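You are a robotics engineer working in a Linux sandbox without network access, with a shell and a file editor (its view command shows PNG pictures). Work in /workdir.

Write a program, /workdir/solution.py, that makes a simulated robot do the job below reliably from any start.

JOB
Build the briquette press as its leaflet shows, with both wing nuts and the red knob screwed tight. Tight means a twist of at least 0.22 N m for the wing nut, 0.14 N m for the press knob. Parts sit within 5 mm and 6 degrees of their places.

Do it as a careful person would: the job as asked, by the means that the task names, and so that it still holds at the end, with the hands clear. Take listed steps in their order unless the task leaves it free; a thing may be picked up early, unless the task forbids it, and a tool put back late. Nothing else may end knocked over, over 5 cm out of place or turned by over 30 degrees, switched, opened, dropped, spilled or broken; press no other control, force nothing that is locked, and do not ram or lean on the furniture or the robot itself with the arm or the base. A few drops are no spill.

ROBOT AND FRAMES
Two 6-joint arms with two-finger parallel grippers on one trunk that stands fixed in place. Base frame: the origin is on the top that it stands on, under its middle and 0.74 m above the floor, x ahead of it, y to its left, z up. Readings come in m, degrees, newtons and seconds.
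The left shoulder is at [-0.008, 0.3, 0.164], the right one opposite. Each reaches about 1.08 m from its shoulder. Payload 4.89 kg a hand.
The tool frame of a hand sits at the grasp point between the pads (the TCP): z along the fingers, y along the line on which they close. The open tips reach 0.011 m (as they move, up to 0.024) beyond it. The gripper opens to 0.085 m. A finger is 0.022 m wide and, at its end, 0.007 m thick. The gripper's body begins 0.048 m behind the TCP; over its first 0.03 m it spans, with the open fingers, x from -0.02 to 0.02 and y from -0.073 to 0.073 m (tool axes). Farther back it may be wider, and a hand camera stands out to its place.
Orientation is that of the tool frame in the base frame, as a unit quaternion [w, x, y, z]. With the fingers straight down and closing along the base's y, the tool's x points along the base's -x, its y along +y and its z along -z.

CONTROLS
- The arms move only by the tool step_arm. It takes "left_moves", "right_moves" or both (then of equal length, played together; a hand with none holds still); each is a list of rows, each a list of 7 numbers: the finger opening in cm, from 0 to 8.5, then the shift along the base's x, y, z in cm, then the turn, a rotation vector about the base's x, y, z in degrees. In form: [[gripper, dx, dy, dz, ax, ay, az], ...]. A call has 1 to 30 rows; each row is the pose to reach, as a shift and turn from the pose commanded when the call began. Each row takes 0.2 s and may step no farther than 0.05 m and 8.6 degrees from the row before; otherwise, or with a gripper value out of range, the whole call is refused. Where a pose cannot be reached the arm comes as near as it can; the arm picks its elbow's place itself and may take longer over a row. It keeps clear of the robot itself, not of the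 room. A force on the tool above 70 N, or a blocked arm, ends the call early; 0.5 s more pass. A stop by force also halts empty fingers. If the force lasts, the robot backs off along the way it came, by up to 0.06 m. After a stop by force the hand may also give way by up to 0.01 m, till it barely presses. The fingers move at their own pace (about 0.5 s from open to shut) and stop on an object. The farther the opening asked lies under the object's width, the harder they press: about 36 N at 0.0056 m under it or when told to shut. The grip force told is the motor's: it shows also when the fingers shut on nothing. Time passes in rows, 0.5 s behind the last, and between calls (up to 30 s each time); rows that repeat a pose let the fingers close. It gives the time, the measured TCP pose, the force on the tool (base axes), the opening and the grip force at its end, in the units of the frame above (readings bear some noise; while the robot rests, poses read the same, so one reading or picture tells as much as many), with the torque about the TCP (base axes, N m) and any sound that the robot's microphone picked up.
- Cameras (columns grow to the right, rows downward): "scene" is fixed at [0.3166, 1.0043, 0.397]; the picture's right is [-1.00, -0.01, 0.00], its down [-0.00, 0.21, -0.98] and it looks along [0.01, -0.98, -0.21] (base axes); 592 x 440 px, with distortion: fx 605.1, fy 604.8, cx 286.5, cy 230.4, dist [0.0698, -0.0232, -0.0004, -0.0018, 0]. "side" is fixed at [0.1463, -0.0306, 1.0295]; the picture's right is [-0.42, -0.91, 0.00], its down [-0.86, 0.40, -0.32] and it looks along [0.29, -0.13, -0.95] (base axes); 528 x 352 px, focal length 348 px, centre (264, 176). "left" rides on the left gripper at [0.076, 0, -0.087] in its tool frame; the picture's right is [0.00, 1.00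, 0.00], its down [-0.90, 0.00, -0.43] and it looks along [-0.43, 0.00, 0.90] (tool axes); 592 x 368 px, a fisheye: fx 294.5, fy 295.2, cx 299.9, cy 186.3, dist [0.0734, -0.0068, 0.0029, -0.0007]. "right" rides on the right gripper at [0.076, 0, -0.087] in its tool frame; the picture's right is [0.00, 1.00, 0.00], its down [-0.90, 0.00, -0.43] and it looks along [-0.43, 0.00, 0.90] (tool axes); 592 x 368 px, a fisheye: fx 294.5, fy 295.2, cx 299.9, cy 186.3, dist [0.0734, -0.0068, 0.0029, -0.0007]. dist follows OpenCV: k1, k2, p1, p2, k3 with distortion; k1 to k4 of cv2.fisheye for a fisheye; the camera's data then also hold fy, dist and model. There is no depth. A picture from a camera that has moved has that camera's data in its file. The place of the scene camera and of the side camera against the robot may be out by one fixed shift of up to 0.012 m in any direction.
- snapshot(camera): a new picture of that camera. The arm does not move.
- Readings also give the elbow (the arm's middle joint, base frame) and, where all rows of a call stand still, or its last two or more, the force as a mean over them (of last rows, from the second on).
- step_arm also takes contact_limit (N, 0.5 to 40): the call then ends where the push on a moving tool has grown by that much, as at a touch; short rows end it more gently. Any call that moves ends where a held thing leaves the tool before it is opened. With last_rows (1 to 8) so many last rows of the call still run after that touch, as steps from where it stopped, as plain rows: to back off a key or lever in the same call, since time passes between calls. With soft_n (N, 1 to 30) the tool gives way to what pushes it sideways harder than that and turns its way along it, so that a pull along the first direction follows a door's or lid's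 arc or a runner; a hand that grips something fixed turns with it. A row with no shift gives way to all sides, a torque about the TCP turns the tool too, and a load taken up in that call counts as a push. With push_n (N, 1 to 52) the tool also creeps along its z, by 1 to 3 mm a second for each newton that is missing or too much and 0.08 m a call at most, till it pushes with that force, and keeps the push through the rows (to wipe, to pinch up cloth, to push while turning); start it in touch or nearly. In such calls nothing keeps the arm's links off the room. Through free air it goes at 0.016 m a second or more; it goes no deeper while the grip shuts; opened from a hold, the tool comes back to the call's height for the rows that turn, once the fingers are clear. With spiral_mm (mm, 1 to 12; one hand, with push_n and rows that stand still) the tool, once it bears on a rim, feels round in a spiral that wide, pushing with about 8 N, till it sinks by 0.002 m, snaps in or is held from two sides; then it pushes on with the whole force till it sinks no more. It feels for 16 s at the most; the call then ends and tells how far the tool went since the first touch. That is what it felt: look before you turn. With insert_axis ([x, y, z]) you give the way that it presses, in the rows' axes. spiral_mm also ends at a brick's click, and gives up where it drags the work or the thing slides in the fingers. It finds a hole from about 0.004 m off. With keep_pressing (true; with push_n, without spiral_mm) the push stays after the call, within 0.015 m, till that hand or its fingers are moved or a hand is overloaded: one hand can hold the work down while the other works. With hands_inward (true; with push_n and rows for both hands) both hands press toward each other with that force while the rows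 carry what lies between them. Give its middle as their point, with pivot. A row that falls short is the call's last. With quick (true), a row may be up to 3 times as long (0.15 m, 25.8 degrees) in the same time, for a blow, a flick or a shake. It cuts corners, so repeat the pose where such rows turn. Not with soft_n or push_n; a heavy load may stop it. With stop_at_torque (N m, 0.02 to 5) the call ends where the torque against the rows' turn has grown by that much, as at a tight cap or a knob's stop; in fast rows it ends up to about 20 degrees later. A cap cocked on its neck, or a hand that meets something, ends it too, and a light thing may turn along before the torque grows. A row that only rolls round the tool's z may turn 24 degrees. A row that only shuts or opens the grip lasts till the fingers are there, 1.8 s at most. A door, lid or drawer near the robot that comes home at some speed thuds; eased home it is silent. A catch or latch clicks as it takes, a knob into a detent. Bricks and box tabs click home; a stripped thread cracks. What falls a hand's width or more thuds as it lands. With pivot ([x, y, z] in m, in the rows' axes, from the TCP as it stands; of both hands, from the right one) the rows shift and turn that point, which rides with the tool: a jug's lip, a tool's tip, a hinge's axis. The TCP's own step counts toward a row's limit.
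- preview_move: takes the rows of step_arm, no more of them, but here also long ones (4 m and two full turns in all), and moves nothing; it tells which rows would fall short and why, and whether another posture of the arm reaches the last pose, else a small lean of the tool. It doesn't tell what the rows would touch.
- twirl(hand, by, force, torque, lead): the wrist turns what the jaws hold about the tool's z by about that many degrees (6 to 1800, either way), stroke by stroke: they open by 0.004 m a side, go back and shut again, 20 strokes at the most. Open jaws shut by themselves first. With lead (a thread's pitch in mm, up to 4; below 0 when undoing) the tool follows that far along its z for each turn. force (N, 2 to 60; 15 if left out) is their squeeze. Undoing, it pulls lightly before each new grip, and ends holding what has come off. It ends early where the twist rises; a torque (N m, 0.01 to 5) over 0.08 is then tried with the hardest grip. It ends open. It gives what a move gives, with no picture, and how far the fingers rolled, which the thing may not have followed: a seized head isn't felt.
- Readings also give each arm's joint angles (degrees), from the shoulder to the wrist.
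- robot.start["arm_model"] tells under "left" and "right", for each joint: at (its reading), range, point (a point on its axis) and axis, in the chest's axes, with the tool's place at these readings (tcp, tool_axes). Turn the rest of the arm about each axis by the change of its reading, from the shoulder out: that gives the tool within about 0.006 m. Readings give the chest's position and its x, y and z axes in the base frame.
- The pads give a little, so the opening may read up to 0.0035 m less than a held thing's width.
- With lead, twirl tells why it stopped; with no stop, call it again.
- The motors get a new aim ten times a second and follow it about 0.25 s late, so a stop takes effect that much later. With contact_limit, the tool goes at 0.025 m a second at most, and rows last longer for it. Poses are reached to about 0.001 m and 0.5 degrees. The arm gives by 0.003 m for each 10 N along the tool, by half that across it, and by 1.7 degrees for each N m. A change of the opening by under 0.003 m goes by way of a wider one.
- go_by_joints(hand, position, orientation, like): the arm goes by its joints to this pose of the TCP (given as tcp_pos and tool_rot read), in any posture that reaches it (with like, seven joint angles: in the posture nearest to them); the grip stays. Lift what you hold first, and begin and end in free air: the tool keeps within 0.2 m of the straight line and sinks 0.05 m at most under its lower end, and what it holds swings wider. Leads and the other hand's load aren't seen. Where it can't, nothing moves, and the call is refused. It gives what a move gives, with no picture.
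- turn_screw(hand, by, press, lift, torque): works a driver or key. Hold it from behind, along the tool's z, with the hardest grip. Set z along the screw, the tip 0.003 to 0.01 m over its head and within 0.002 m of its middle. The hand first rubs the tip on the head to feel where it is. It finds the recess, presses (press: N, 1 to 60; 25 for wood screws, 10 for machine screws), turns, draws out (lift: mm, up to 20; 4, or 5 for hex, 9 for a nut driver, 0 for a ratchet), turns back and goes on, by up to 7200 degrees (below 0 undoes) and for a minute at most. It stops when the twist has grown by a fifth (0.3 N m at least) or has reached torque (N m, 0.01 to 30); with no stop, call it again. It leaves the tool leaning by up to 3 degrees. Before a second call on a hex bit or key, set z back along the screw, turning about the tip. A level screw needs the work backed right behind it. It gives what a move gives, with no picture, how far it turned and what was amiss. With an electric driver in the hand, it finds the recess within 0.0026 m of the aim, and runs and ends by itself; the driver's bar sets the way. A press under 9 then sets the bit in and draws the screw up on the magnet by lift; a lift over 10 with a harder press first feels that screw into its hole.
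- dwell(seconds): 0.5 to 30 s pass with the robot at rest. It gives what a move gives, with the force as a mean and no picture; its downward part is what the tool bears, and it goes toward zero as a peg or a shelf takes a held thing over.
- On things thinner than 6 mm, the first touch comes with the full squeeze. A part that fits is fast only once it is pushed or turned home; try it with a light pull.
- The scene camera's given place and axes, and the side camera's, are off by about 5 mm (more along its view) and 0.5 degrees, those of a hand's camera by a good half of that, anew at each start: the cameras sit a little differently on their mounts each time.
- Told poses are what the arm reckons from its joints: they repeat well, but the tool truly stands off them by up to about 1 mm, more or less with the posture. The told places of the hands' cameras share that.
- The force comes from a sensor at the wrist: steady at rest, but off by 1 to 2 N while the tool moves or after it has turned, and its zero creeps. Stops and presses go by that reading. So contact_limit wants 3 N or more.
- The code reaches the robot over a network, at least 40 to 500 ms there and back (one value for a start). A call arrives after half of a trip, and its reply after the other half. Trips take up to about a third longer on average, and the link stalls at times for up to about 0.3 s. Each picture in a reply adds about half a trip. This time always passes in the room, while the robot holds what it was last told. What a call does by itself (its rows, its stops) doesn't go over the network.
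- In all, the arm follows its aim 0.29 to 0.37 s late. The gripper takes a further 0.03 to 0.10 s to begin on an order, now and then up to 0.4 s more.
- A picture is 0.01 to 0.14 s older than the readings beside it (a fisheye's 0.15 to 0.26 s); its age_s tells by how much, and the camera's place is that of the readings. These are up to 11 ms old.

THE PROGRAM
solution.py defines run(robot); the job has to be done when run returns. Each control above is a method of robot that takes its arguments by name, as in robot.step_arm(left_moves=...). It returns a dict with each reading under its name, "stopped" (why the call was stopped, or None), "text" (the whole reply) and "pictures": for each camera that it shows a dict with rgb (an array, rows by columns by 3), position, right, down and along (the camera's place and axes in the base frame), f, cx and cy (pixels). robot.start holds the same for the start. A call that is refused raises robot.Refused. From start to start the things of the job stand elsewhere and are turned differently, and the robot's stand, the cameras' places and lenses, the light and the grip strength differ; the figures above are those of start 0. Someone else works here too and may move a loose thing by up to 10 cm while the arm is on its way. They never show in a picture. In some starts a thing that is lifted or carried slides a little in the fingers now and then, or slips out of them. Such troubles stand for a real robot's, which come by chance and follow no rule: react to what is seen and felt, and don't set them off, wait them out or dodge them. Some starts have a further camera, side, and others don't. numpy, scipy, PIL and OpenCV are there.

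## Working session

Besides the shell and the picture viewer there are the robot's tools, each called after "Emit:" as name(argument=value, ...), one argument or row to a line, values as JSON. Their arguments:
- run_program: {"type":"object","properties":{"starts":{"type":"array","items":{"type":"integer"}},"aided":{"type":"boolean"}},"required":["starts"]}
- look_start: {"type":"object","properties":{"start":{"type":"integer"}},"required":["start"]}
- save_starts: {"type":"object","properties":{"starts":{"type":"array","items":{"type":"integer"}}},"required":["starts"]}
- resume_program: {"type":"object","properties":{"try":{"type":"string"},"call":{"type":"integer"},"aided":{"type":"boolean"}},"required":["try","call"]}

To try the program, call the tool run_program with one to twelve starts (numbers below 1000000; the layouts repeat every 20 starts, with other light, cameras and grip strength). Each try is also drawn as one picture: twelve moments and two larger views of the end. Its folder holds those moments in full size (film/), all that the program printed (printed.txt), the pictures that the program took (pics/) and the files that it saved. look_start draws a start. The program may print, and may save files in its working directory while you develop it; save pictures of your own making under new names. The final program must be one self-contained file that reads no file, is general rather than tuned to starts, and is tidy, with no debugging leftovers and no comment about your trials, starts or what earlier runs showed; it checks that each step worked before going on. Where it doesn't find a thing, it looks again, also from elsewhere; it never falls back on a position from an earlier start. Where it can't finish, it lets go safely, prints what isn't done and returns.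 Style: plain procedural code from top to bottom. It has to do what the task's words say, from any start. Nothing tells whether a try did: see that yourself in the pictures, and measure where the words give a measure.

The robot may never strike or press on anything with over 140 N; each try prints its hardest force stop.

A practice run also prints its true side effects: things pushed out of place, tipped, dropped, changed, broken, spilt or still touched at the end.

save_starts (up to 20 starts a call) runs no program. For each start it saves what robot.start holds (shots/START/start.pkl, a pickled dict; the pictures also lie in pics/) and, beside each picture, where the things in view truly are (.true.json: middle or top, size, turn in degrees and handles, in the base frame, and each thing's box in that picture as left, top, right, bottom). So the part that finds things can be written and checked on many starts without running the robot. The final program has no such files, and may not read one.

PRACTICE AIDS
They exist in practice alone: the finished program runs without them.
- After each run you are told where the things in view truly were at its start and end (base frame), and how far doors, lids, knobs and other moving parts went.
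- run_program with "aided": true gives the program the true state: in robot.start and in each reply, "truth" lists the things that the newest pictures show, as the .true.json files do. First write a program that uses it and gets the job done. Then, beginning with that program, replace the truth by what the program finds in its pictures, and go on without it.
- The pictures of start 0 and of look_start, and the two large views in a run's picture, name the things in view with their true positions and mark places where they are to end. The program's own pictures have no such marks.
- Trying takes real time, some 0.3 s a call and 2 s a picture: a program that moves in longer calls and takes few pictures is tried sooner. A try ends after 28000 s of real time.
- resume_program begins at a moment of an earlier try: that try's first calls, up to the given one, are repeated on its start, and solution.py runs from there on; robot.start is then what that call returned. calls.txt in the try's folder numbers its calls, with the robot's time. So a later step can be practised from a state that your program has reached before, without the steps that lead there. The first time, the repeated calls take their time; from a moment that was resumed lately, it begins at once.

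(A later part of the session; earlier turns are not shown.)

```bash
cd /workdir && cat src/3_room.py src/4_planning.py
```

```text
# ---------------------------------------------------------------- room to move

UPPER_ARM, FOREARM, WRIST_LINK, TOOL_LENGTH = 0.425, 0.392, 0.1, 0.242
MOST_ROLL = 170
TRUNK = np.array([[0, 0, 0.04, 0.065], [0, 0.04, 0.12, 0.05], [0, -0.04, 0.12, 0.05]])


def posture(hand, tool):
    """How the arm stands for this tool pose: its heading, its wrist's roll and its links as
    balls (x, y, z, radius). None where it cannot reach."""
    root, offset = hand["root"], hand["offset"]
    wrist = apply(tool, [0, 0, -TOOL_LENGTH])
    x, y, _ = wrist - root
    heading = np.arctan2(y, x) - np.arcsin(np.clip(offset / np.hypot(x, y), -1, 1))
    ahead = np.array([np.cos(heading), np.sin(heading), 0])
    aside = np.cross(UP, ahead)
    outward = np.cross(tool[:3, 2], aside)
    outward /= norm(outward) + 1e-9
    bend = wrist - WRIST_LINK * outward
    far, high = (bend - root) @ ahead, (bend - root)[2]
    span = np.hypot(far, high)
    if far < 0.06 or not 0.135 < span < 0.79:
        return None
    pitch = np.arctan2(high, far) + np.arccos((UPPER_ARM ** 2 + span ** 2 - FOREARM ** 2) / (2 * UPPER_ARM * span))
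    elbow = root + UPPER_ARM * (np.cos(pitch) * ahead + np.sin(pitch) * UP)
    aside *= offset
    near_links = [(root - 0.15 * UP, root, 0.075), (root, root + 1.15 * aside, 0.066),
                  (root + aside, elbow + aside, 0.046)]
    far_links = [(elbow, bend - aside, 0.04), (bend - 1.2 * aside, bend, 0.05),
                 (bend - 0.02 * outward, wrist, 0.05), (wrist, wrist + 0.06 * tool[:3, 2], 0.042)]
    near, far = [np.vstack([np.linspace([*start, radius], [*end, radius], 2 + int(norm(end - start) / 0.03))
                            for start, end, radius in links]) for links in (near_links, far_links)]
    roll = np.arctan2(np.cross(outward, tool[:3, 0]) @ tool[:3, 2], -outward @ tool[:3, 0])
    return {"heading": np.degrees(heading), "roll": np.degrees(roll), "near": np.vstack([near, TRUNK]), "far": far}


def gap(mover, things, most=0.03):
    """The least distance between one thing and the others, counted up to most."""
    middle, reach = middle_of(mover), mover["shape"]["reach"] + most
    for thing in things:
        if thing["kind"] == "shelf":
            most = min(most, distance_to(thing, skin_of(mover)).min())
        elif norm(middle_of(thing) - middle) < reach + thing["shape"]["reach"]:
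            skin = skin_of(thing)
            most = distance_to(mover, skin[norm(skin - middle, axis=1) < reach]).min(initial=most)
    return most


def gap_to_links(thing, balls):
    return (distance_to(thing, balls[:, :3]) - balls[:, 3]).min() - 0.01


def room_at(hand, tool, opening, things, load=None):
    """The room left around the arm, the hand and what it holds; below zero where they collide."""
    arm = posture(hand, tool)
    if arm is None or abs(arm["roll"]) > MOST_ROLL:
        return -1
    movers = [hand_at(tool, opening)]
    if load:
        movers.append({**load["part"], "pose": tool @ inv(load["grasp"])})
    behind_pads = np.vstack([solid["skin"] for solid in movers[0]["shape"]["solids"][4:]])
    gaps = [apply(movers[0]["pose"], behind_pads)[:, 2].min(), (arm["far"][:, 2] - arm["far"][:, 3]).min() - 0.04]
    gaps += [min(gap(mover, things), gap_to_links(mover, arm["near"])) for mover in movers]
    lowest_link = gaps[1] + 0.01
    return min(gaps + [gap_to_links(thing, arm["far"]) for thing in things
                       if middle_of(thing)[2] + thing["shape"]["reach"] > lowest_link])


def room_above(hand, tool, opening, things):
    """The least room on the way straight down to a tool pose."""
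    room = np.inf
    for height in (0, 0.02, 0.045, 0.08):
        room = min(room, room_at(hand, shift(z=height) @ tool, opening, things))
        if room < 0:
            break
    return room


def glide(hand, start, end, stride=0.04, swing=8.0):
    """Poses on the straight way between two tool poses, turning the way that the wrist can."""
    leans = [lean_of(-pose[:3, 2]) for pose in (start, end)]
    yaw = yaw_of(start @ DOWN)
    change = wrap(yaw_of(end @ DOWN) - yaw)
    arms = posture(hand, start), posture(hand, end)
    if all(arms):
        change += 360 * round((arms[1]["roll"] - arms[0]["roll"] - change) / 360)
    count = 1 + int(max(norm(end[:3, 3] - start[:3, 3]) / stride, (abs(change) + norm(leans[1] - leans[0])) / swing))
    return [shift(*start[:3, 3] + share * (end[:3, 3] - start[:3, 3]))
            @ turn(*leans[0] + share * (leans[1] - leans[0])) @ turn(z=yaw + share * change) @ DOWN
            for share in np.arange(1, count + 1) / count]


def raised_to(tool, height):
    return shift(z=max(0, height - tool[2, 3])) @ tool


def route(hand, goal, things):
    """The corners of the lowest clear way to a tool pose: up, across and down."""
    start, load = hand["tool"], hand["load"]
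    opening = max(hand["width"], hand["opening"])
    routes = []
    for height in np.arange(min(start[2, 3], goal[2, 3], 0.3), 0.36, 0.015):
        corners = [raised_to(start, height), raised_to(goal, height), goal]
        room = np.inf
        for tool in glide(hand, *corners[:2], stride=0.02):
            room = min(room, room_at(hand, tool, opening, things, load))
            if room < -0.02:
                break
        if room > 0.012:
            return corners
        routes.append((room + 0.01 * height, corners))
    return max(routes, key=lambda entry: entry[0])[1]


# ---------------------------------------------------------------- choosing grips

# A grip is (width, turn about the part's axis, height of the gripped point, how far the
# fingertips reach past that point, lowest height that they may reach), in mm on the part.
GRIPS = {
    "pin": [(10, 90, 85, 14, 35)],
    "disc": [(36, 90, 8, 4.5, 2)],
    "pipe": [(41, 90, 58, 14, 2)],
    "plate": [(58, 0, 5, 11, -8)],
    "nut": [(18, 0, 8, 5.5, 2), (18, 18, 8, 5.5, 2), (18, -18, 8, 5.5, 2), (41, 90, 19, 8, 2)],
    "plunger": [(34, 90, 85, 15, 64)],
    "bar": [(36, 0, 13, 10, 2)] + [(8, spin, 28, 4.5, 23.5) for spin in (90, 75, 105, 0)],
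    "knob": [(42, 90, 24, 14, 2)],
}
# The rolls about its x axis in which a part may lie after a fall, and how many the press has.
FALLEN = {"pin": [90], "disc": [90], "pipe": [90], "plate": [], "nut": [117, 180], "plunger": [90],
          "bar": [90], "knob": [90, 180]}
COUNTS = {"knob": 1, "plunger": 3, "bar": 1, "disc": 3, "pipe": 3, "nut": 2, "plate": 1, "pin": 3}
REVERSIBLE = ("pin", "disc", "pipe")
# The twist in N m to which the threaded parts are tightened.
TWISTS = {"nut": 0.33, "knob": 0.21}
PAD_HALF_WIDTH = 0.011
FINGER_SLACK = 0.011
LEAST_ROOM, AMPLE_ROOM = 0.002, 0.01
MOST_LEAN = 66


def alike(kind, pose):
    """The poses in which a part looks the same as in this one."""
    flips = (0, 180) if kind in REVERSIBLE and tilt_of(pose) > 30 else (0,)
    middle = SHAPES[kind]["middle"] * UP
    return [pose @ turn(z=spin) @ turn_about(middle, [flip, 0, 0])
            for spin in range(0, 360, 10 if SHAPES[kind]["round"] else 180) for flip in flips]


def grasp_for(grip, lean, kind, pose):
    """The tool's pose on a part, leaning about the line on which the fingers close, with the
    pads as far on as the surface under the part allows. None where that gives no hold."""
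    _, spin, height, depth, floor = grip
    frame = turn(z=spin) @ shift(z=height * MM) @ turn(y=lean) @ DOWN
    placed = pose @ frame
    if abs(placed[2, 1]) > 0.15 + 0.15 * abs(pose[2, 2]) or tilt_of(placed @ DOWN) > MOST_LEAN:
        return None
    ground = apply(pose, SHAPES[kind]["skin"])[:, 2].min() + 1.5 * MM
    across = np.arange(-8, 9) * MM
    past = np.full(len(across), depth * MM)
    for upward, above in ((frame[2], (height - floor) * MM), (placed[2], placed[2, 3] - ground)):
        if upward[2] < -0.2:
            past = np.minimum(past, (above + upward[0] * across - PAD_HALF_WIDTH * abs(upward[0])) / -upward[2])
    hold = np.minimum(past, PAD_HALF_WIDTH - abs(across)) - 0.05 * abs(across)
    best = hold.argmax()
    return frame @ shift(across[best], 0, past[best] - tip_length(grip[0] * MM)) if hold[best] > 1.5 * MM else None


def roomiest(hand, options, opening, things):
    """Of options that each have a tool pose and a cost, the cheapest once lack of room is counted."""
    best = None
    for option in sorted(options, key=lambda entry: entry["cost"]):
        if best and option["cost"] >= best["cost"]:
            break
        room = room_above(hand, option["tool"], opening, things)
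        cost = option["cost"] + 8 * max(0, 1 - room / AMPLE_ROOM)
        if room > LEAST_ROOM and (not best or cost < best["cost"]):
            best = {**option, "cost": cost}
    return best


def turning_cost(hand, first, second):
    arms = posture(hand, first), posture(hand, second)
    return abs(arms[1]["roll"] - arms[0]["roll"]) / 150 + abs(arms[1]["roll"]) / 300 if all(arms) else 3


def picks(hand, part, things, leans):
    """For each of the part's grips and each lean, the best way to take hold of it, if any."""
    kind = part["kind"]
    for lean, grip in product(leans, GRIPS[kind]):
        options = []
        for pose in alike(kind, part["pose"]):
            grasp = grasp_for(grip, lean, kind, pose)
            if grasp is not None:
                tool = pose @ grasp
                cost = turning_cost(hand, hand["tool"], tool) + 20 * abs(tool[2, 1]) + tilt_of(tool @ DOWN) / 10
                if not any(np.allclose(tool, failed, atol=0.04) for failed in hand["out of reach"]):
                    options.append({"part": part, "variant": inv(part["pose"]) @ pose, "grasp": grasp, "tool": tool,
                                    "width": grip[0] * MM, "cost": cost + 6 * (grip[0] != GRIPS[kind][0][0]) + (grip[1] % 90 > 0)})
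        pick = roomiest(hand, options, grip[0] * MM + FINGER_SLACK, without(things, part))
        if pick:
            yield pick


def with_placing(hand, pick, goals, things):
    """The pick, completed by the best of these poses for the part, each given with a cost."""
    options = [{"goal": goal, "tool": goal @ pick["grasp"], "cost": cost} for cost, goal in goals]
    options = [option for option in options
               if abs(option["tool"][2, 1]) < 0.1 and tilt_of(option["tool"] @ DOWN) < MOST_LEAN]
    for option in options:
        option["cost"] += turning_cost(hand, pick["tool"], option["tool"]) + tilt_of(option["tool"] @ DOWN) ** 2 / 600
    placing = roomiest(hand, options, pick["width"] + FINGER_SLACK, without(things, pick["part"]))
    return placing and {**pick, "goal": placing["goal"], "cost": pick["cost"] + placing["cost"]}


def cheapest(plans):
    return min(filter(None, plans), key=lambda plan: plan["cost"], default=None)


def plan_fitting(hand, parts, seat, things):
    """The best way to take one of these parts straight to its seat."""
    kind = parts[0]["kind"]
    goals = [(0, seat @ turn(z=spin)) for spin in range(0, 360, 180 if kind in ("plate", "bar") else 10)]
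    for leans in ([0],) if kind in TWISTS else ([0], [-10, 10, -20, 20, -30, 30], [-40, 40, -50, 50, -60, 60]):
        plan = cheapest(with_placing(hand, pick, goals, things) for part in parts
                        for pick in picks(hand, part, things, leans)
                        if kind not in TWISTS or pick["width"] == GRIPS[kind][0][0] * MM)
        if plan:
            return plan
    return None


def free_places(hand, part, roll, things):
    """Poses, each with a cost, in which the part could rest on bare bench with room around it."""
    others = without(things, part)
    taken = np.vstack([skin_of(thing)[:, :2] for thing in others if thing["kind"] != "shelf"])
    shelf_edge = min(shelf["pose"][0, 3] for shelf in of_kind(things, "shelf"))
    nearest = cKDTree(taken)
    places = []
    for spot in AREA[40:-40:8, 30:-50:8].reshape(-1, 2):
        for yaw in range(0, 360, 30) if norm(spot - hand["root"][:2]) > 0.28 else ():
            pose = shift(*spot) @ turn(z=yaw) @ resting(part["kind"], roll)
            footprint = apply(pose, part["shape"]["skin"][::5])[:, :2]
            room = min(nearest.query(footprint)[0].min(), shelf_edge - 0.02 - footprint[:, 0].max())
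            if room > 0.022:
                places.append((10 * norm(spot - part["pose"][:2, 3]) + 100 * max(0, 0.05 - room), pose))
    return sorted(places, key=lambda entry: entry[0])[:400]


def plan_shifting(hand, parts, things):
    """The best way to put one of these parts down upright, or else on its side, in a free place."""
    for roll, leans in ((0, range(-60, 61, 10)), (90, (-150, -135, -120, 120, 135, 150))):
        for part in parts:
            places = free_places(hand, part, roll, things)
            best_first = sorted(picks(hand, part, things, leans), key=lambda pick: pick["cost"])
            plan = cheapest(islice(filter(None, (with_placing(hand, pick, places, things) for pick in best_first)), 4))
            if plan:
                return plan
    return None
```

```bash
cd /workdir && cat src/5_moving.py src/6_handling.py src/7_job.py; cat tail.py src/tail.py 2>/dev/null
```

```text
# ---------------------------------------------------------------- moving

WIDE_OPEN = 0.085
PARKED = {"left": shift(0.3, 0.68, 0.36) @ turn(z=40) @ DOWN, "right": shift(0.42, -0.52, 0.32) @ DOWN}


class Mishap(Exception):
    """A step did not work out; the text tells what was seen or felt."""


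def note(hand, reply):
    side = hand["side"]
    w, x, y, z = reply[f"{side}_tool_rot"]
    hand["tool"] = shift(*reply[f"{side}_tcp_pos"])
    hand["tool"][:3, :3] = Rotation.from_quat([x, y, z, w]).as_matrix()
    hand["width"] = np.clip(reply[f"{side}_width"], 0, WIDE_OPEN)
    hand["twist"] = reply[f"{side}_wrist_torque"][2]
    return reply["stopped"]


def new_hand(robot, side):
    model = robot.start["arm_model"][side]
    joints = np.add(model["point"], robot.start["chest position"])
    hand = {"robot": robot, "side": side, "root": joints[0], "offset": (joints[5] - joints[0]) @ model["axis"][1],
            "opening": WIDE_OPEN, "mount": np.eye(4), "load": None, "out of reach": []}
    note(hand, robot.start)
    return hand


def rows_for(hand, poses):
    return [[100 * hand["opening"], *100 * (pose[:3, 3] - hand["tool"][:3, 3]), *turn_between(hand["tool"], pose)]
            for pose in poses]


def play(hand, rows, **options):
    """Runs rows of step_arm and tells why they were stopped, if they were."""
    stopped = note(hand, hand["robot"].step_arm(**{f"{hand['side']}_moves": np.array(rows).tolist()}, **options))
    if hand["load"] and hand["opening"] == 0 and hand["width"] < hand["load"]["width"] - 0.005:
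        raise Mishap("it left the fingers")
    return stopped


def in_reach(hand, tool):
    """Whether the arm can follow the way to this tool pose, coming down from above."""
    corners = [hand["tool"], raised_to(hand["tool"], 0.2), raised_to(tool, 0.2), tool]
    poses = [pose for start, end in zip(corners, corners[1:]) for pose in glide(hand, start, end, 0.2, 30)]
    reply = hand["robot"].preview_move(**{f"{hand['side']}_moves": np.array(rows_for(hand, poses)).tolist()})
    return "every row is in reach" in reply


def move(hand, *corners, stride=0.04):
    """Goes through the corners by straight lines and comes to rest at the last."""
    corners = [hand["tool"], *corners]
    poses = [pose for start, end in zip(corners, corners[1:]) for pose in glide(hand, start, end, stride)]
    poses.append(corners[-1])
    while poses:
        turned = [norm(turn_between(hand["tool"], pose)) for pose in poses[:30]]
        count = next((index for index, angle in enumerate(turned) if index and angle > 170), 30)
        stopped = play(hand, rows_for(hand, poses[:count]))
        if stopped:
            raise Mishap(stopped)
        poses = poses[count:]
    if not np.allclose(hand["tool"][:3, 3], corners[-1][:3, 3], atol=0.008):
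        hand["out of reach"].append(corners[-1])
        raise Mishap("the arm fell short")


def travel(hand, goal, things):
    move(hand, *route(hand, goal, things), stride=0.03 if hand["load"] else 0.045)


def feel_down(hand, tool, force=7):
    """Lowers the tool gently and tells how far above the pose it came to a halt."""
    play(hand, rows_for(hand, glide(hand, hand["tool"], tool, 0.0049)[:30]), contact_limit=force)
    return hand["tool"][2, 3] - tool[2, 3]


def set_fingers(hand, opening):
    hand["opening"] = min(opening, WIDE_OPEN)
    play(hand, rows_for(hand, [hand["tool"]]))


def look(hand):
    picture = hand["robot"].snapshot(camera=hand["side"])["pictures"][hand["side"]]
    return make_view(picture, hand["mount"], hand_at(hand["tool"], hand["width"]))


# ---------------------------------------------------------------- looking round

# Where the hand looks over the bench from: x, y, z, yaw and tilt.
OUTLOOKS = [(0.38, -0.3, 0.25, -70, 10), (0.38, -0.34, 0.25, 0, 20), (0.46, -0.36, 0.25, 10, 0),
            (0.38, -0.34, 0.25, 85, 10), (0.38, -0.13, 0.26, 125, 10), (0.36, 0.04, 0.25, 75, 10),
            (0.3, 0.06, 0.25, 10, 15), (0.46, 0.09, 0.25, -10, 0), (0.38, 0.05, 0.25, -70, 10),
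            (0.42, -0.13, 0.27, 0, 0)]


def look_from(hand, outlooks, things):
    hand["opening"] = WIDE_OPEN
    views = []
    for x, y, z, yaw, tilt in outlooks:
        travel(hand, shift(x, y, z) @ turn(z=yaw) @ turn(y=tilt) @ DOWN, things)
        views.append(look(hand))
    return views


def outlooks_over(hand, point):
    """Three outlooks on the bench round a point."""
    root = hand["root"][:2]
    offset = np.clip(point[:2], (0.2, -0.45), (0.46, 0.2)) - root
    x, y = root + offset * max(1, 0.33 / norm(offset))
    return [(x, y, 0.25, yaw, 10) for yaw in (-60, 5, 70)]


def assembly(things):
    """The base and what has been fitted to it."""
    return [thing for thing in things if thing["seated"]]


def loose(things, kind):
    return [thing for thing in of_kind(things, kind) if not thing["seated"]]


def find_standing(views, things):
    """Adds the parts that are missing from the things and stand on the bench or their holders."""
    for kind, count in COUNTS.items():
        missing = count - len(of_kind(things, kind))
        if missing and kind == "pin":
            things[:] = without(things, *of_kind(things, "rack"))
            things += find("rack", 1, views, things, [resting("rack")])
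            for rack, slot in product(of_kind(things, "rack"), SLOTS):
                pin = new_thing("pin", rack["pose"] @ shift(slot * MM, 0, 0.005))
                if len(of_kind(things, "pin")) < count and not overlaps(pin, of_kind(things, "pin")):
                    things += [pin] if pin_down(pin, views, things) else []
        elif missing:
            heights = (0.012, 0) if kind == "plate" else (0,)
            things += find(kind, missing, views, things, [resting(kind, 0, height) for height in heights])


def survey(hand):
    """Finds the things on the bench, and how the camera sits on its mount."""
    views = []
    for higher in (0, 0.04):
        views += look_from(hand, np.add(OUTLOOKS, [0, 0, higher, 300 * higher, 0]), [])
        landmarks = [[new_thing(kind, pose)] for kind, height in (("base", 0), ("plate", 0.012))
                     for pose in islice(candidates(kind, views, resting(kind, 0, height), []), 1)]
        for view in views:
            view.update(camera=view["told"], levels={})
        fit(landmarks, views, [], reaches=(9, 7, 5, 3, 2, 1.5), camera_play=CAMERA_PLAY)
        things = [thing for thing, in landmarks if likeness(thing, views, []) > LIKELY] + find_shelf(views)
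        things += [new_thing("rest", shift(z=-0.012) @ plate["pose"]) for plate in of_kind(things, "plate")]
        find_standing(views, things)
        if all(len(of_kind(things, kind)) == count for kind, count in {**COUNTS, "base": 1, "shelf": 1}.items()):
            break
    parts = [[thing] for thing in things if thing["shape"]["colour"]]
    fit(parts, views, things, reaches=(3, 2, 1.5), camera_play=CAMERA_PLAY)
    hand["mount"] = inv(views[0]["told"]) @ views[0]["camera"]
    return things + [find_clutter(views, things)]


def follow_base(views, things):
    """Brings the assembly to where the views show the base; tells whether they show it."""
    group = assembly(things)
    base, before = group[0], group[0]["pose"]
    fit([group], views, things, reaches=(5, 3, 2))
    if likeness(base, views, things) > LIKELY:
        return True
    move_all(group, before @ inv(base["pose"]))
    for pose in islice(candidates("base", views, resting("base"), things), 1):
        if pose[:3, 0] @ before[:3, 0] < 0:
            pose = pose @ turn(z=180)
        move_all(group, pose @ inv(before))
        move_all(group, best_slide(base, views, things))
        fit([group], views, things)
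        if likeness(base, views, things) > LIKELY:
            return True
        move_all(group, before @ inv(base["pose"]))
    return False


def take_stock(views, things):
    """Corrects the loose things that the views show, forgets those that are gone and seeks them anew."""
    follow_base(views, things)
    for thing in list(things):
        if thing["shape"].get("colour") and not thing["seated"] and colour_share(thing, views, things)[1] > 0.8:
            if not pin_down(thing, views, things):
                things[:] = without(things, thing)
    find_standing(views, things)
    surfaces = [0, 0.024] + [plate["pose"][2, 3] + 0.01 for plate in of_kind(things, "plate")]
    for kind, count in COUNTS.items():
        missing = count - len(of_kind(things, kind))
        if missing:
            stances = [resting(kind, roll, height) for height in surfaces for roll in FALLEN[kind] + [0]]
            things += find(kind, missing, views, things, stances)


def search(hand, things, point):
    """Looks round a point and then, while any part is missing, over the whole bench."""
    views = []
    for outlooks in (outlooks_over(hand, point), OUTLOOKS):
        views += look_from(hand, outlooks, things)
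        take_stock(views, things)
        if all(len(of_kind(things, kind)) == count for kind, count in COUNTS.items()):
            return


# ---------------------------------------------------------------- handling parts

# In the jaws a part can slide along the pads and swing between them: play in the tool's axes.
IN_JAWS = np.array([0.001, 0.0003, 0.001, 0, 1, 0])


def hover_over(tool, part):
    """The pose above a grasp from which the part is looked at."""
    fingertips = skin_of(hand_at(tool, 0.04))[:, 2].min()
    return shift(z=max(skin_of(part)[:, 2].max() + 0.03, 0.09) - fingertips) @ tool


def pick_up(hand, plan, things):
    """Looks at the part once more, takes hold of it and lifts it clear."""
    part, opening = plan["part"], plan["width"] + FINGER_SLACK
    if not in_reach(hand, plan["tool"]):
        hand["out of reach"].append(plan["tool"])
        return False
    hand["opening"] = opening
    travel(hand, hover_over(plan["tool"], part), things)
    if not pin_down(part, [look(hand)], things):
        things[:] = without(things, part)
        raise Mishap("it is not where it was seen before")
    tool = part["pose"] @ plan["variant"] @ plan["grasp"]
    if room_above(hand, tool, opening, without(things, part)) < 0:
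        return False
    move(hand, raised_to(tool, hand["tool"][2, 3] - 0.01))
    if feel_down(hand, tool, force=5) > 0.003:
        raise Mishap("the fingers met something on the way down")
    set_fingers(hand, 0)
    if abs(hand["width"] - plan["width"]) > 0.004:
        raise Mishap("the fingers did not close on it")
    things[:] = without(things, part)
    hand["load"] = {"part": part, "grasp": inv(part["pose"] @ plan["variant"]) @ hand["tool"],
                    "width": hand["width"], "taken at": hand["tool"]}
    skin = skin_of(part)
    shelf = of_kind(things, "shelf")[0]
    under_shelf = apply(inv(shelf["pose"]), skin)[:, 0].max() + 0.008
    if under_shelf > 0 and skin[:, 2].max() < 0.054:
        move(hand, shift(z=0.006) @ tool, shift(-under_shelf, 0, 0.006) @ tool, stride=0.008)
    if part["kind"] == "pin":
        move(hand, shift(z=0.045) @ hand["tool"], stride=0.015)
    return True


def check_load(hand, view, things):
    """Sees how the held part sits in the fingers."""
    load = hand["load"]
    part = load["part"]
    part["pose"] = hand["tool"] @ inv(load["grasp"])
    slid = {**part, "pose": best_slide(part, [view], things, hand["tool"] @ turn(x=90), 0.012, 5) @ part["pose"]}
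    for guess in (part, slid):
        fit([[guess]], [view], things, IN_JAWS, axes=hand["tool"])
    if likeness(slid, [view], things) > likeness(part, [view], things) + 0.1:
        part["pose"] = slid["pose"]
    load["grasp"] = inv(part["pose"]) @ hand["tool"]


def let_go(hand, things):
    """Opens the fingers and lifts them clear of the part."""
    part = hand["load"]["part"]
    part["pose"] = hand["tool"] @ inv(hand["load"]["grasp"])
    hand["load"] = None
    things.append(part)
    set_fingers(hand, max(hand["opening"], hand["width"] + FINGER_SLACK))
    move(hand, hover_over(hand["tool"], part), stride=0.02)
    return part


def set_down(hand, goal, things):
    """Puts the held part down on the bench."""
    travel(hand, shift(z=0.025) @ goal @ hand["load"]["grasp"], things)
    check_load(hand, look(hand), things)
    if feel_down(hand, shift(z=-0.003) @ goal @ hand["load"]["grasp"], force=4) > 0.012:
        raise Mishap("it met something above the bench")
    let_go(hand, things)["pose"] = goal


def lower_onto(hand, seat, entry, things):
    """Lines the held part up over its seat, which is given in the base's frame, and lowers it."""
    load, base = hand["load"], assembly(things)[0]
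    kind = load["part"]["kind"]
    for attempt in range(4):
        above = raised_to(base["pose"] @ seat, entry + 0.016)
        travel(hand, above @ load["grasp"], things)
        view = look(hand)
        check_load(hand, view, things)
        if not follow_base([view], things + [load["part"]]):
            raise Mishap("the base is not where it was seen before")
        goal = base["pose"] @ seat
        for bar in of_kind(assembly(things), "bar"):
            fit([[bar]], [view], things + [load["part"]])
            goal[:2, 3] = bar["pose"][:2, 3]
        if norm(goal[:2, 3] - above[:2, 3]) > 0.006:
            continue
        move(hand, raised_to(goal, entry + 0.006) @ load["grasp"], stride=0.01)
        home = goal @ load["grasp"]
        feel_down(hand, shift(z=0 if kind == "disc" else -0.004) @ home)
        if hand["tool"][2, 3] - home[2, 3] > 0.005 and attempt:
            play(hand, rows_for(hand, [hand["tool"]] * 2), push_n=8, spiral_mm=4, insert_axis=[0, 0, -1])
            home[:2, 3] = hand["tool"][:2, 3]
            feel_down(hand, home)
        if hand["tool"][2, 3] - home[2, 3] < 0.005:
            return
        move(hand, raised_to(hand["tool"], (above @ load["grasp"])[2, 3]), stride=0.01)
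    raise Mishap("it does not go down onto its seat")


def seen_at(hand, part, seat, things):
    """Whether the part shows at its seat from where the hand is, or else from above."""
    for outlooks in (None, outlooks_over(hand, hand["tool"][:3, 3])):
        views = look_from(hand, outlooks, things) if outlooks else [look(hand)]
        follow_base(views, things)
        part["pose"] = expected = assembly(things)[0]["pose"] @ seat
        fit([[part]], views, things)
        if likeness(part, views, things) > LIKELY and norm(part["pose"][:3, 3] - expected[:3, 3]) < 0.004:
            return True
    return False


# ---------------------------------------------------------------- screwing

PITCH = 0.00125
THREAD_LENGTH = 0.008
CLEAR_OF_WINGS = 0.053


def roll_rows(hand, angle, sink=0.0, stride=22.5):
    """Rows that turn the hand about the vertical while it sinks."""
    count = int(np.ceil(abs(angle) / stride))
    return [[100 * hand["opening"], 0, 0, -100 * sink * share, 0, 0, angle * share]
            for share in np.arange(1, count + 1) / count]


def regrip(hand, back):
    """Lets go, turns back by this angle and grips again. Gives the twist read with open fingers."""
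    hand["opening"] = CLEAR_OF_WINGS
    play(hand, rows_for(hand, [hand["tool"]]) + roll_rows(hand, back))
    idle = hand["twist"]
    set_fingers(hand, 0)
    return idle


def tighten(hand, twist):
    """Turns on in small steps; tells whether the twist rose as far as asked."""
    idle = regrip(hand, 180 if posture(hand, hand["tool"])["roll"] < -60 else 0)
    for _ in range(30):
        rows = roll_rows(hand, -np.clip(15 * (twist - hand["twist"] + idle), 1, 4))
        play(hand, rows * 2)
        if hand["twist"] - idle >= twist:
            return True
    return False


def screw_down(hand, kind):
    """Runs the held part down its stud by half turns and tightens it."""
    first_turn = np.clip(posture(hand, hand["tool"])["roll"] + 120, 30, 270)
    play(hand, roll_rows(hand, -first_turn), push_n=5)
    for stroke in range(24):
        regrip(hand, 180)
        sink = PITCH / 2 if stroke < 2 * THREAD_LENGTH / PITCH - 1 else 0
        if play(hand, roll_rows(hand, -180, sink, stride=18), stop_at_torque=0.12) and tighten(hand, TWISTS[kind]):
            return
    raise Mishap("it turns without getting tight")


# ---------------------------------------------------------------- the job

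# The leaflet's steps: the part, its places along the base, and the heights of its foot where
# it is seated and where it first meets the assembly, in mm.
STEPS = [("pin", BORES, 4, 24), ("disc", BORES, 24, 104), ("pipe", BORES, 24, 104), ("plate", (0,), 89, 108),
         ("nut", POSTS, 99, 108), ("plunger", BORES, 40, 104), ("bar", (0,), 140, 152), ("knob", (0,), 162, 171)]
# How far above its seat the hand stops lowering a part: a disc is let go before the pin meets the palm.
STOP_SHORT = {"disc": 0.009, "nut": THREAD_LENGTH, "knob": THREAD_LENGTH}


def fit_part(hand, kind, seat, entry, things):
    """One try at fitting a part; where none can be gripped to suit, one is put down anew first."""
    base = assembly(things)[0]
    stop = base["pose"] @ shift(z=STOP_SHORT.get(kind, 0)) @ seat
    parts = loose(things, kind)
    if not parts:
        raise Mishap("none is in sight")
    plan = plan_fitting(hand, parts, stop, things)
    if not plan:
        plan = plan_shifting(hand, parts, things)
        if not plan:
            raise Mishap("there is no room to grip it")
        if pick_up(hand, plan, things):
            set_down(hand, plan["goal"], things)
        return False
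    if not pick_up(hand, plan, things):
        return False
    lower_onto(hand, inv(base["pose"]) @ plan["goal"], entry, things)
    if kind in TWISTS:
        screw_down(hand, kind)
    part = let_go(hand, things)
    if not seen_at(hand, part, seat @ turn(z=yaw_of(part["pose"]) - yaw_of(base["pose"])), things):
        raise Mishap("it does not show in its seat")
    part["seated"] = True
    return True


def free_hand(hand, things):
    """Puts back what the hand still holds, opens it and lifts it clear."""
    if hand["load"] and abs(hand["width"] - hand["load"]["width"]) < 0.005:
        move(hand, raised_to(hand["tool"], 0.25), stride=0.01)
        travel(hand, shift(z=0.05) @ hand["load"]["taken at"], things)
        feel_down(hand, hand["load"]["taken at"])
        let_go(hand, things)
    hand["load"] = None
    if hand["opening"] == 0:
        set_fingers(hand, hand["width"] + FINGER_SLACK)
    move(hand, raised_to(hand["tool"], 0.25), stride=0.02)


def install(hand, kind, seat, entry, things):
    """Fits one part, starting afresh after each mishap; tells whether it is in."""
    trouble_at = None
    for _ in range(10):
        try:
            if trouble_at is not None:
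                free_hand(hand, things)
                search(hand, things, trouble_at)
                trouble_at = None
            if fit_part(hand, kind, seat, entry, things):
                return True
        except (Mishap, hand["robot"].Refused) as mishap:
            print(f"Trouble with a {kind}: {mishap}.")
            trouble_at = hand["tool"][:3, 3]
    return False


def run(robot):
    idle_hand, hand = new_hand(robot, "left"), new_hand(robot, "right")
    move(idle_hand, raised_to(idle_hand["tool"], 0.33), shift(0.45, 0.4, 0.36) @ DOWN, PARKED["left"])
    things = survey(hand)
    to_do = [(kind, shift(x * MM, 0, seat * MM), entry * MM) for kind, places, seat, entry in STEPS for x in places]
    while to_do and install(hand, *to_do[0], things):
        to_do.pop(0)
    free_hand(hand, things)
    travel(hand, PARKED["right"], things)
    if to_do:
        print("Not done:", ", ".join(kind for kind, _, _ in to_do))
    else:
        print("The press is built, with both wing nuts and the knob tight.")


import pickle as _pk, time as _tm, traceback as _tb
np.set_printoptions(suppress=True, precision=1, linewidth=200)
_D = {"things": [], "pending": [], "n": 0, "log": [], "t": 0, "truth": [], "hand": None, "calls": []}
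_NAME={'base':'press base','pin':'core pin','disc':'ejector disc','pipe':'press pipe','plate':'guide plate','nut':'wing nut','plunger':'hollow plunger','bar':'press bar'}
def _p(*a): _D.setdefault("f", open("log.txt", "w") if "f" not in _D else None); print("[%d %.0f]" % (_D["n"], _D["t"]), *a, file=_D["f"], flush=True)
def _flush():
    h = _D["hand"]
    for n, v, rgb, meta in _D["pending"]:
        T = list(_D["things"]) + ([h["load"]["part"]] if h["load"] else [])
        _D["log"].append(dict(meta, n=n, things=[(t["kind"], t["pose"], t["seated"]) for t in T if t["kind"] != "clutter"], load=bool(h["load"])))
    _D["pending"] = []
class _Robot:
    def __init__(s, r): s.r = r; s.start = r.start; s.Refused = r.Refused
    def __getattr__(s, k):
        def f(**kw):
            _flush()
            try: r = getattr(s.r, k)(**kw)
            except s.Refused as e: _D["n"] += 1; _p("REFUSED", k, e); raise
            _D["n"] += 1; _D["t"] = r.get("clock", _D["t"]); _D["truth"] = r.get("truth", _D["truth"]); _D["last"] = r
            _D["calls"].append((_D["n"], k, kw, {a: b for a, b in r.items() if a not in ("pictures", "text")}))
            odd = {a: b for a, b in r.items() if ("reach" in a and "every" not in a) or "short" in a or a == "heard"}
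            if odd or (r["stopped"] and "as much as was asked" not in r["stopped"]): _p("   !", k, (r["stopped"] or "")[:90], odd)
            return r
        return f
def _wrap(name, after=None, before=None):
    g = globals()[name]
    def f(*a, **k):
        b = before(*a, **k) if before else None
        r = g(*a, **k)
        if after: after(r, b, *a, **k)
        return r
    globals()[name] = f
def _d(A): return np.r_[A[:3, 3] * 1000, turn_between(np.eye(4), A)]
def _tr(t):
    c = [x for x in _D["truth"] if x["name"] == _NAME.get(t["kind"])]
    if not c: return ""
    x = min(c, key=lambda x: norm(np.array(x["centre"]) - middle_of(t)))
    return "truth-est %s tilt %s" % ((np.array(x["centre"]) - middle_of(t)) * 1000, x.get("tilt"))
def _look(v, b, hand):
    pic = _D["last"]["pictures"][hand["side"]]
    _D["hand"] = hand; _D["pending"].append((_D["n"], v, None, dict(pic={k: x for k, x in pic.items() if k != "rgb"}, tool=hand["tool"], width=hand["width"], mount=hand["mount"], truth=_D["truth"], grasp=hand["load"] and hand["load"]["grasp"])))
_wrap("look", _look)
def _sv(T, b, hand): _D["things"] = T; _p("survey", len(T), _d(hand["mount"]), [t["kind"] for t in T] if len(T) != 22 else "")
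_wrap("survey", _sv)
_wrap("pick_up", lambda r, b, hand, plan, T: _p("picked", r, "w %.1f" % (hand["width"] * 1000)), lambda hand, plan, T: _p("PICK", plan["part"]["kind"], plan["part"]["pose"][:3, 3] * 1000, "tilt %.0f lean %.0f cost %.1f w %.0f" % (tilt_of(plan["part"]["pose"]), tilt_of(plan["tool"] @ DOWN), plan["cost"], plan["width"] * 1000)))
_wrap("pin_down", lambda r, b, t, V, T: len(V) == 1 and _p("  seen %.2f" % likeness(t, V, T), _d(inv(b) @ t["pose"]), _tr(t)), lambda t, V, T: t["pose"])
_wrap("check_load", lambda r, b, hand, v, T: _p("  in hand %.2f" % likeness(hand["load"]["part"], [v], T), _d(shift(*-inv(b)[:3, 3]) @ inv(hand["load"]["grasp"]) @ b @ shift(*inv(b)[:3, 3])), _tr(hand["load"]["part"])), lambda hand, v, T: hand["load"]["grasp"])
_wrap("follow_base", lambda r, b, V, T: _p("  base", r, "%.2f" % likeness(assembly(T)[0], V, T), _d(inv(b) @ assembly(T)[0]["pose"])[[0, 1, 5]]), lambda V, T: assembly(T)[0]["pose"])
_wrap("feel_down", lambda r, b, hand, *a, **k: _p("  down %.1f" % (r * 1000), "stop" if _D["last"]["stopped"] else "", _D["last"]["right_force"]))
_wrap("seen_at", lambda r, b, hand, part, seat, T: _p("  seated", r, "%.2f" % _D["lk"], _d(inv(assembly(T)[0]["pose"] @ seat) @ part["pose"])[[0, 1, 5]], _tr(part)))
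_wrap("likeness", lambda r, *a: _D.__setitem__("lk", r))
_wrap("tighten", lambda r, b, hand, *a: _p("  tighten", r, [c[3]["right_wrist_torque"][2] for c in _D["calls"][b:]], "z %.1f" % (hand["tool"][2, 3] * 1000)), lambda *a: len(_D["calls"]))
_wrap("take_stock", lambda r, b, V, T: _p("  stock", len(V), "cpu %.0f" % (_tm.process_time() - b), {k: len(of_kind(T, k)) for k, c in COUNTS.items() if len(of_kind(T, k)) != c}, [(t["kind"], middle_of(t) * 1000, round(tilt_of(t["pose"]))) for t in T if tilt_of(t["pose"]) > 5]), lambda *a: _tm.process_time())
_run = run
def run(robot):
    try: _run(_Robot(robot))
    except Exception: print(_tb.format_exc()[-900:])
    finally:
        _flush(); _pk.dump((_D["log"], _D["calls"]), open("log.pkl", "wb")); print("t", _D["t"], "calls", _D["n"], "cpu %.0f" % _tm.process_time())
```

```bash
cd /workdir && cat dev.py sheet.py && ls runs && head -120 runs/012_start0/log.txt
```

```text
import glob,pickle,time,sys
for f in sorted(glob.glob('/workdir/src/[1-8]_*.py')): exec(compile(open(f).read(),f,'exec'))
np.set_printoptions(suppress=True,precision=2,linewidth=200)
from layouts import truth
NAME={'base':'press base','pin':'core pin','disc':'ejector disc','pipe':'press pipe','plate':'guide plate','nut':'wing nut','plunger':'hollow plunger','bar':'press bar'}
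def toolpose(r,h):
    q=r[h+'_tool_rot'];T=shift(*r[h+'_tcp_pos']);T[:3,:3]=Rotation.from_quat([*q[1:],q[0]]).as_matrix();return T
def load(run):
    V=[]
    for t,h,r in pickle.load(open(f'runs/{run}/shots.pkl','rb')):
        v=make_view(r['pictures'][h],np.eye(4),hand_at(toolpose(r['state'],h),r['state'][h+'_width']));v['rgb']=r['pictures'][h]['rgb'];v['name']=h;V.append(v)
    return V
def draw(v,things,scale=2,hand=False):
    im=cv2.resize(v['rgb'][:,:,::-1],None,fx=scale,fy=scale,interpolation=cv2.INTER_CUBIC);im=(255*(im/255.)**.75).astype(np.uint8)
    for t in things:
        P=outline(t,v,without(things,t))[0]
        for x,y in (project(v,P)+.5)*scale-.5: cv2.circle(im,(int(round(x)),int(round(y))),1 if scale>2 else 0,(255,255,0),-1)
    if hand:
        for s in v['hand']['shape']['solids'][:7]:
            for e in s['edges']:
                for x,y in (project(v,apply(v['hand']['pose'],e[0]))+.5)*scale-.5: cv2.circle(im,(int(round(x)),int(round(y))),1,(0,255,0),-1)
    return im[::-1,::-1].copy()
def sheet(L,n,f='v/a.png'):
    L=list(L)
    while len(L)%n:L.append(L[0]*0)
    cv2.imwrite(f,np.vstack([np.hstack(L[j:j+n]) for j in range(0,len(L),n)]))
import sys,cv2,numpy as np
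fs=sys.argv[2:];n=int(sys.argv[1]);L=[]
for f in fs:
    im=cv2.imread(f)
    if 'left' in f or 'right' in f: im=im[::-1,::-1]
    im=cv2.resize(im,(592,368)).copy();cv2.putText(im,f.split('/')[-1],(5,360),0,.5,(0,255,255));L.append(im)
while len(L)%n:L.append(L[0]*0)
cv2.imwrite('v/a.png',np.vstack([np.hstack(L[j:j+n]) for j in range(0,len(L),n)]))
002_start3
003_start0
004_start0
005_start0
006_start0
007_start0
008_start1
008_start11
008_start12
008_start14
008_start16
008_start17
008_start19
008_start2
008_start3
008_start4
008_start6
008_start9
009_start0
010_start0
011_start0
012_start0
012_start14
012_start16
012_start6
[21 37] survey 22 [ 3.  -0.8  1.7  0.3  0.1  0.1] 
[21 37] PICK pin [506.2 166.5   5. ] tilt 0 lean 0 cost 0.1 w 10
[24 50]   seen 1.18 [ 0.2 -0.3  0.   0.   0.   0. ] truth-est [0.4 1.3 0. ] tilt 0
[26 53]   down -0.7  [-0.5, -0.1, -0.1]
[28 56] picked True w 10.0
[30 62]   in hand 0.97 [-0.1 -0.5  0.3 -0.   0.  -0. ] truth-est [ 1.1  0.5 -0.4] tilt 0
[30 62]   base True 1.12 [ 0.2 -0.5 -0. ]
[32 65]   down 4.6 stop [-0.7, 0.6, 0.7]
[35 68]   base True 1.13 [-0.2  0.2 -0. ]
[35 68]   seated True 0.98 [ 0.1  0.5 -0. ] truth-est [0.1 0.7 0. ] tilt 0
[35 68] PICK pin [503.8 122.5   5. ] tilt 0 lean 0 cost 0.1 w 10
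[38 71]   seen 1.19 [ 0.3 -0.3  0.   0.   0.   0. ] truth-est [0.9 1.2 0. ] tilt 0
[40 75]   down -0.6  [0.9, -0.1, -0.2]
[42 78] picked True w 10.0
[44 82]   in hand 1.17 [ 0.4 -0.8  0.1 -0.   0.4 -0. ] truth-est [ 0.5  0.7 -0. ] tilt 0
[44 82]   base True 1.10 [-0.   0.2  0. ]
[46 86]   down 4.1 stop [0.0, 0.0, 0.5]
[49 89]   base True 1.07 [0.3 0.1 0. ]
[49 89]   seated True 0.89 [0.3 0.2 0. ] truth-est [ 0.5  0.6 -0. ] tilt 0
[49 89] PICK pin [501.5  78.6   5. ] tilt 0 lean 0 cost 0.1 w 10
[52 92]   seen 1.23 [ 0.4 -0.4  0.   0.   0.   0. ] truth-est [0.1 1.  0. ] tilt 0
[54 96]   down 0.6  [0.0, 0.5, 0.1]
[56 99] picked True w 10.0
[58 101]   in hand 0.97 [ 0.3 -0.3  0.2  0.   0.6 -0. ] truth-est [ 0.6  0.7 -0.3] tilt 0
[58 101]   base True 1.10 [ 0.1  0.4 -0.5]
[60 105]   down 3.9 stop [0.2, 0.3, 0.5]
[63 108]   base True 1.06 [ 0.  -0.6  0.5]
[63 108]   seated True 1.01 [-0.1  0.1  0. ] truth-est [ 0.4  1.1 -0. ] tilt 0
[63 108] PICK disc [142.5  62.2   0. ] tilt 0 lean 0 cost 5.4 w 36
[66 112]   seen 1.22 [0.3 0.4 0.  0.  0.  0. ] truth-est [1.1 0.5 0.8] tilt 0
[68 118]   down 0.3  [0.2, -0.6, 0.0]
[69 119] picked True w 35.6
[71 124]   in hand 0.42 [-1.3  0.1  0.5  0.  -0.9 -0. ] truth-est [-0.1  0.5  1.2] tilt 0
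[71 124]   base True 1.11 [-0.2 -0.5 -0.1]
[73 130]   down -0.2  [0.3, -0.1, -0.3]
[76 132]   base True 1.14 [0.4 0.7 0. ]
[76 132]   seated True 1.12 [ 0.6 -0.4 -0. ] truth-est [0.9 0.8 0.8] tilt 0
[76 132] PICK disc [249.6  35.6   0. ] tilt 0 lean 0 cost 5.2 w 36
[79 137]   seen 1.22 [0.1 0.4 0.  0.  0.  0. ] truth-est [1.3 0.9 0.8] tilt 0
[81 143]   down 0.1  [0.2, 0.7, 0.1]
[82 144] picked True w 35.9
[84 148]   in hand 0.43 [-1.3 -0.1  1.   0.  -0.9  0. ] truth-est [ 0.1 -0.3  1.7] tilt 0
[84 148]   base True 1.11 [-0.1 -0.   0. ]
[86 154]   down 0.4  [0.4, 0.0, -0.3]
[89 156]   base True 1.11 [ 0.   0.1 -0. ]
[89 156]   seated True 1.08 [ 0.4 -0.5 -0. ] truth-est [1.  0.8 0.8] tilt 0
[89 156] PICK disc [327.7  64.3   0. ] tilt 0 lean 0 cost 6.4 w 36
[92 161]   seen 1.22 [ 0.5 -0.6  0.   0.   0.   0. ] truth-est [0.9 1.4 0.8] tilt 0
[94 166]   down -0.4  [-0.7, 0.1, -0.1]
[95 168] picked True w 35.6
[97 172]   in hand 1.07 [-1.  -0.6  0.8 -0.  -0.7  0. ] truth-est [-0.5  1.3  1.4] tilt 0
[97 172]   base True 1.10 [-0.2 -0.3 -0. ]
[99 177]   down 0.2  [-0.1, 0.2, 0.5]
[102 179]   base True 1.14 [-0.2 -0.1 -0. ]
[102 179]   seated True 1.15 [ 0.4 -0.1  0. ] truth-est [0.6 1.7 0.8] tilt 0
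[102 179] PICK pipe [431.4 145.8   0. ] tilt 0 lean 0 cost 0.6 w 41
[105 183]   seen 1.08 [ 0.5 -0.3  0.   0.   0.   0. ] truth-est [0.1 1.5 0.5] tilt 0
[107 187]   down 0.2  [-0.1, 0.7, 0.4]
[108 188] picked True w 40.8
[110 194]   in hand 1.09 [-0.3 -0.4 -0.6  0.  -0.3  0. ] truth-est [-0.   0.5 -0.8] tilt 0
[110 194]   base True 1.20 [ 0.2  0.1 -0.1]
[112 200]   down 4.6 stop [0.0, 0.0, 0.4]
[115 203]   base True 1.08 [-0.1  0.   0.1]
[115 203]   seated True 1.22 [ 0.4  0.2 -0. ] truth-est [1.  0.8 0.5] tilt 0
[115 203] PICK pipe [326.9 130.4   0. ] tilt 0 lean 0 cost 0.6 w 41
[118 206]   seen 1.17 [ 0.2  0.1  0.   0.   0.  -0. ] truth-est [0.9 1.5 0.5] tilt 0
[120 210]   down -0.8  [0.4, -0.7, -0.4]
[121 211] picked True w 40.0
[123 216]   in hand 0.99 [-0.8 -0.8 -0.8  0.  -0.4  0. ] truth-est [ 0.3  0.7 -0.8] tilt 1
[123 216]   base True 1.09 [ 0.4  0.1 -0.1]
[125 222]   down 4.8 stop [0.4, 0.3, 0.0]
[128 225]   base True 1.06 [-0.5 -0.2 -0. ]
[128 225]   seated True 1.22 [ 0.1 -0.3 -0. ] truth-est [0.7 1.3 0.5] tilt 0
[128 225] PICK pipe [398.9  57.2   0. ] tilt 0 lean 0 cost 0.6 w 41
[131 227]   seen 1.20 [0.3 0.2 0.  0.  0.  0. ] truth-est [0.8 0.7 0.5] tilt 0
[133 232]   down 0.3  [0.0, 0.2, 0.1]
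[134 233] picked True w 40.8
[136 236]   in hand 1.09 [-0.1 -0.4 -0.5  0.   0.   0. ] truth-est [-0.   0.4 -0.4] tilt 0
[136 236]   base True 1.16 [0.2 0.3 0.1]
[138 243]   down 4.4 stop [-0.1, -0.3, 0.7]
[141 245]   base True 1.15 [-0.3 -0.1 -0. ]
[141 245]   seated True 1.17 [ 0.3 -0.2  0. ] truth-est [0.8 1.6 0.5] tilt 0
[141 245] PICK plate [ 230.3 -164.9   12. ] tilt 0 lean 0 cost 1.5 w 58
[144 249]   seen 1.24 [ 0.8 -0.3  0.   0.   0.  -0.1] truth-est [0.1 0.2 0. ] tilt 0
[146 254]   down 0.5  [-0.1, -0.1, 0.0]
[147 256] picked True w 58.1
[149 259]   in hand 1.21 [ 0.2 -0.2  0.4 -0.   0.5  0. ] truth-est [0.8 0.3 0.6] tilt 0
[149 259]   base False 0.00 [0. 0. 0.]
[152 270]   down 0.2  [0.0, 0.0, -3.1]
[161 285]   base True 0.99 [0.2 0.  0. ]
[161 285]   stock 3 cpu 1 {} []
[161 285] PICK plate [ 230.  -164.5   11.8] tilt 0 lean 0 cost 0.6 w 58
[164 289]   seen 1.24 [ 1.8 -0.2  0.  -0.   0.   0.2] truth-est [1.8 2.1 0.2] tilt 0
[166 294]   down 0.2  [-0.2, -0.2, 0.7]
[167 296] picked True w 58.1
[169 299]   in hand 1.18 [-0.1  0.8 -0.1  0.   0.3 -0. ] truth-est [ 1.1  2.7 -0.3] tilt 0
[169 299]   base False 0.00 [0. 0. 0.]
[172 310]   down 3.1 stop [-0.5, 0.3, -1.5]
[181 328]   base True 1.00 [-0.2  0.   0. ]
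[181 328]   stock 3 cpu 1 {} []
[181 328] PICK plate [ 230.9 -164.2   15.1] tilt 0 lean 0 cost 0.6 w 58
[184 331]   seen 1.21 [-2.2  1.4  0.   0.  -0.   0.2] truth-est [ 2.2  2.7 -3.1] tilt 0
[186 336]   down 0.1  [0.0, -0.3, -0.4]
[187 338] picked True w 58.1
[188 340]    ! step_arm stopped in row 9 (right hand): the held thing left the tool; the commanded pose is now the {'heard': 'thud'}
[196 356]   base True 1.07 [0.1 0.4 0. ]
[196 356]   stock 3 cpu 1 {} []
[196 356] PICK plate [ 280.3 -154.8   12. ] tilt 0 lean 0 cost 5.0 w 58
[199 360]   seen 1.08 [-1.6  0.7  0.   0.   0.   0.1] truth-est [ 3.  3. -3.] tilt 12
[201 365]   down 0.1  [-0.2, 0.2, 0.6]
[210 383]   base True 1.05 [ 0.1 -0.2 -0. ]
[210 383]   stock 3 cpu 2 {} []
[210 383] PICK plate [ 299.6 -165.7   12. ] tilt 0 lean 0 cost 0.6 w 58
[213 388]   seen 1.01 [-1.2 -0.1  0.   0.   0.  -0.2] truth-est [ 2.6  1.9 -5. ] tilt 14
[215 392]   down 0.7  [0.5, -0.3, 0.4]
[224 411]   base True 1.04 [-0.1  0.1 -0. ]
[224 411]   stock 3 cpu 1 {} []
[231 428]   base True 1.05 [-0.  0.  0.]
[231 428]   stock 3 cpu 1 {} []
[238 444]   base True 1.05 [ 0.1 -0.1  0. ]
```

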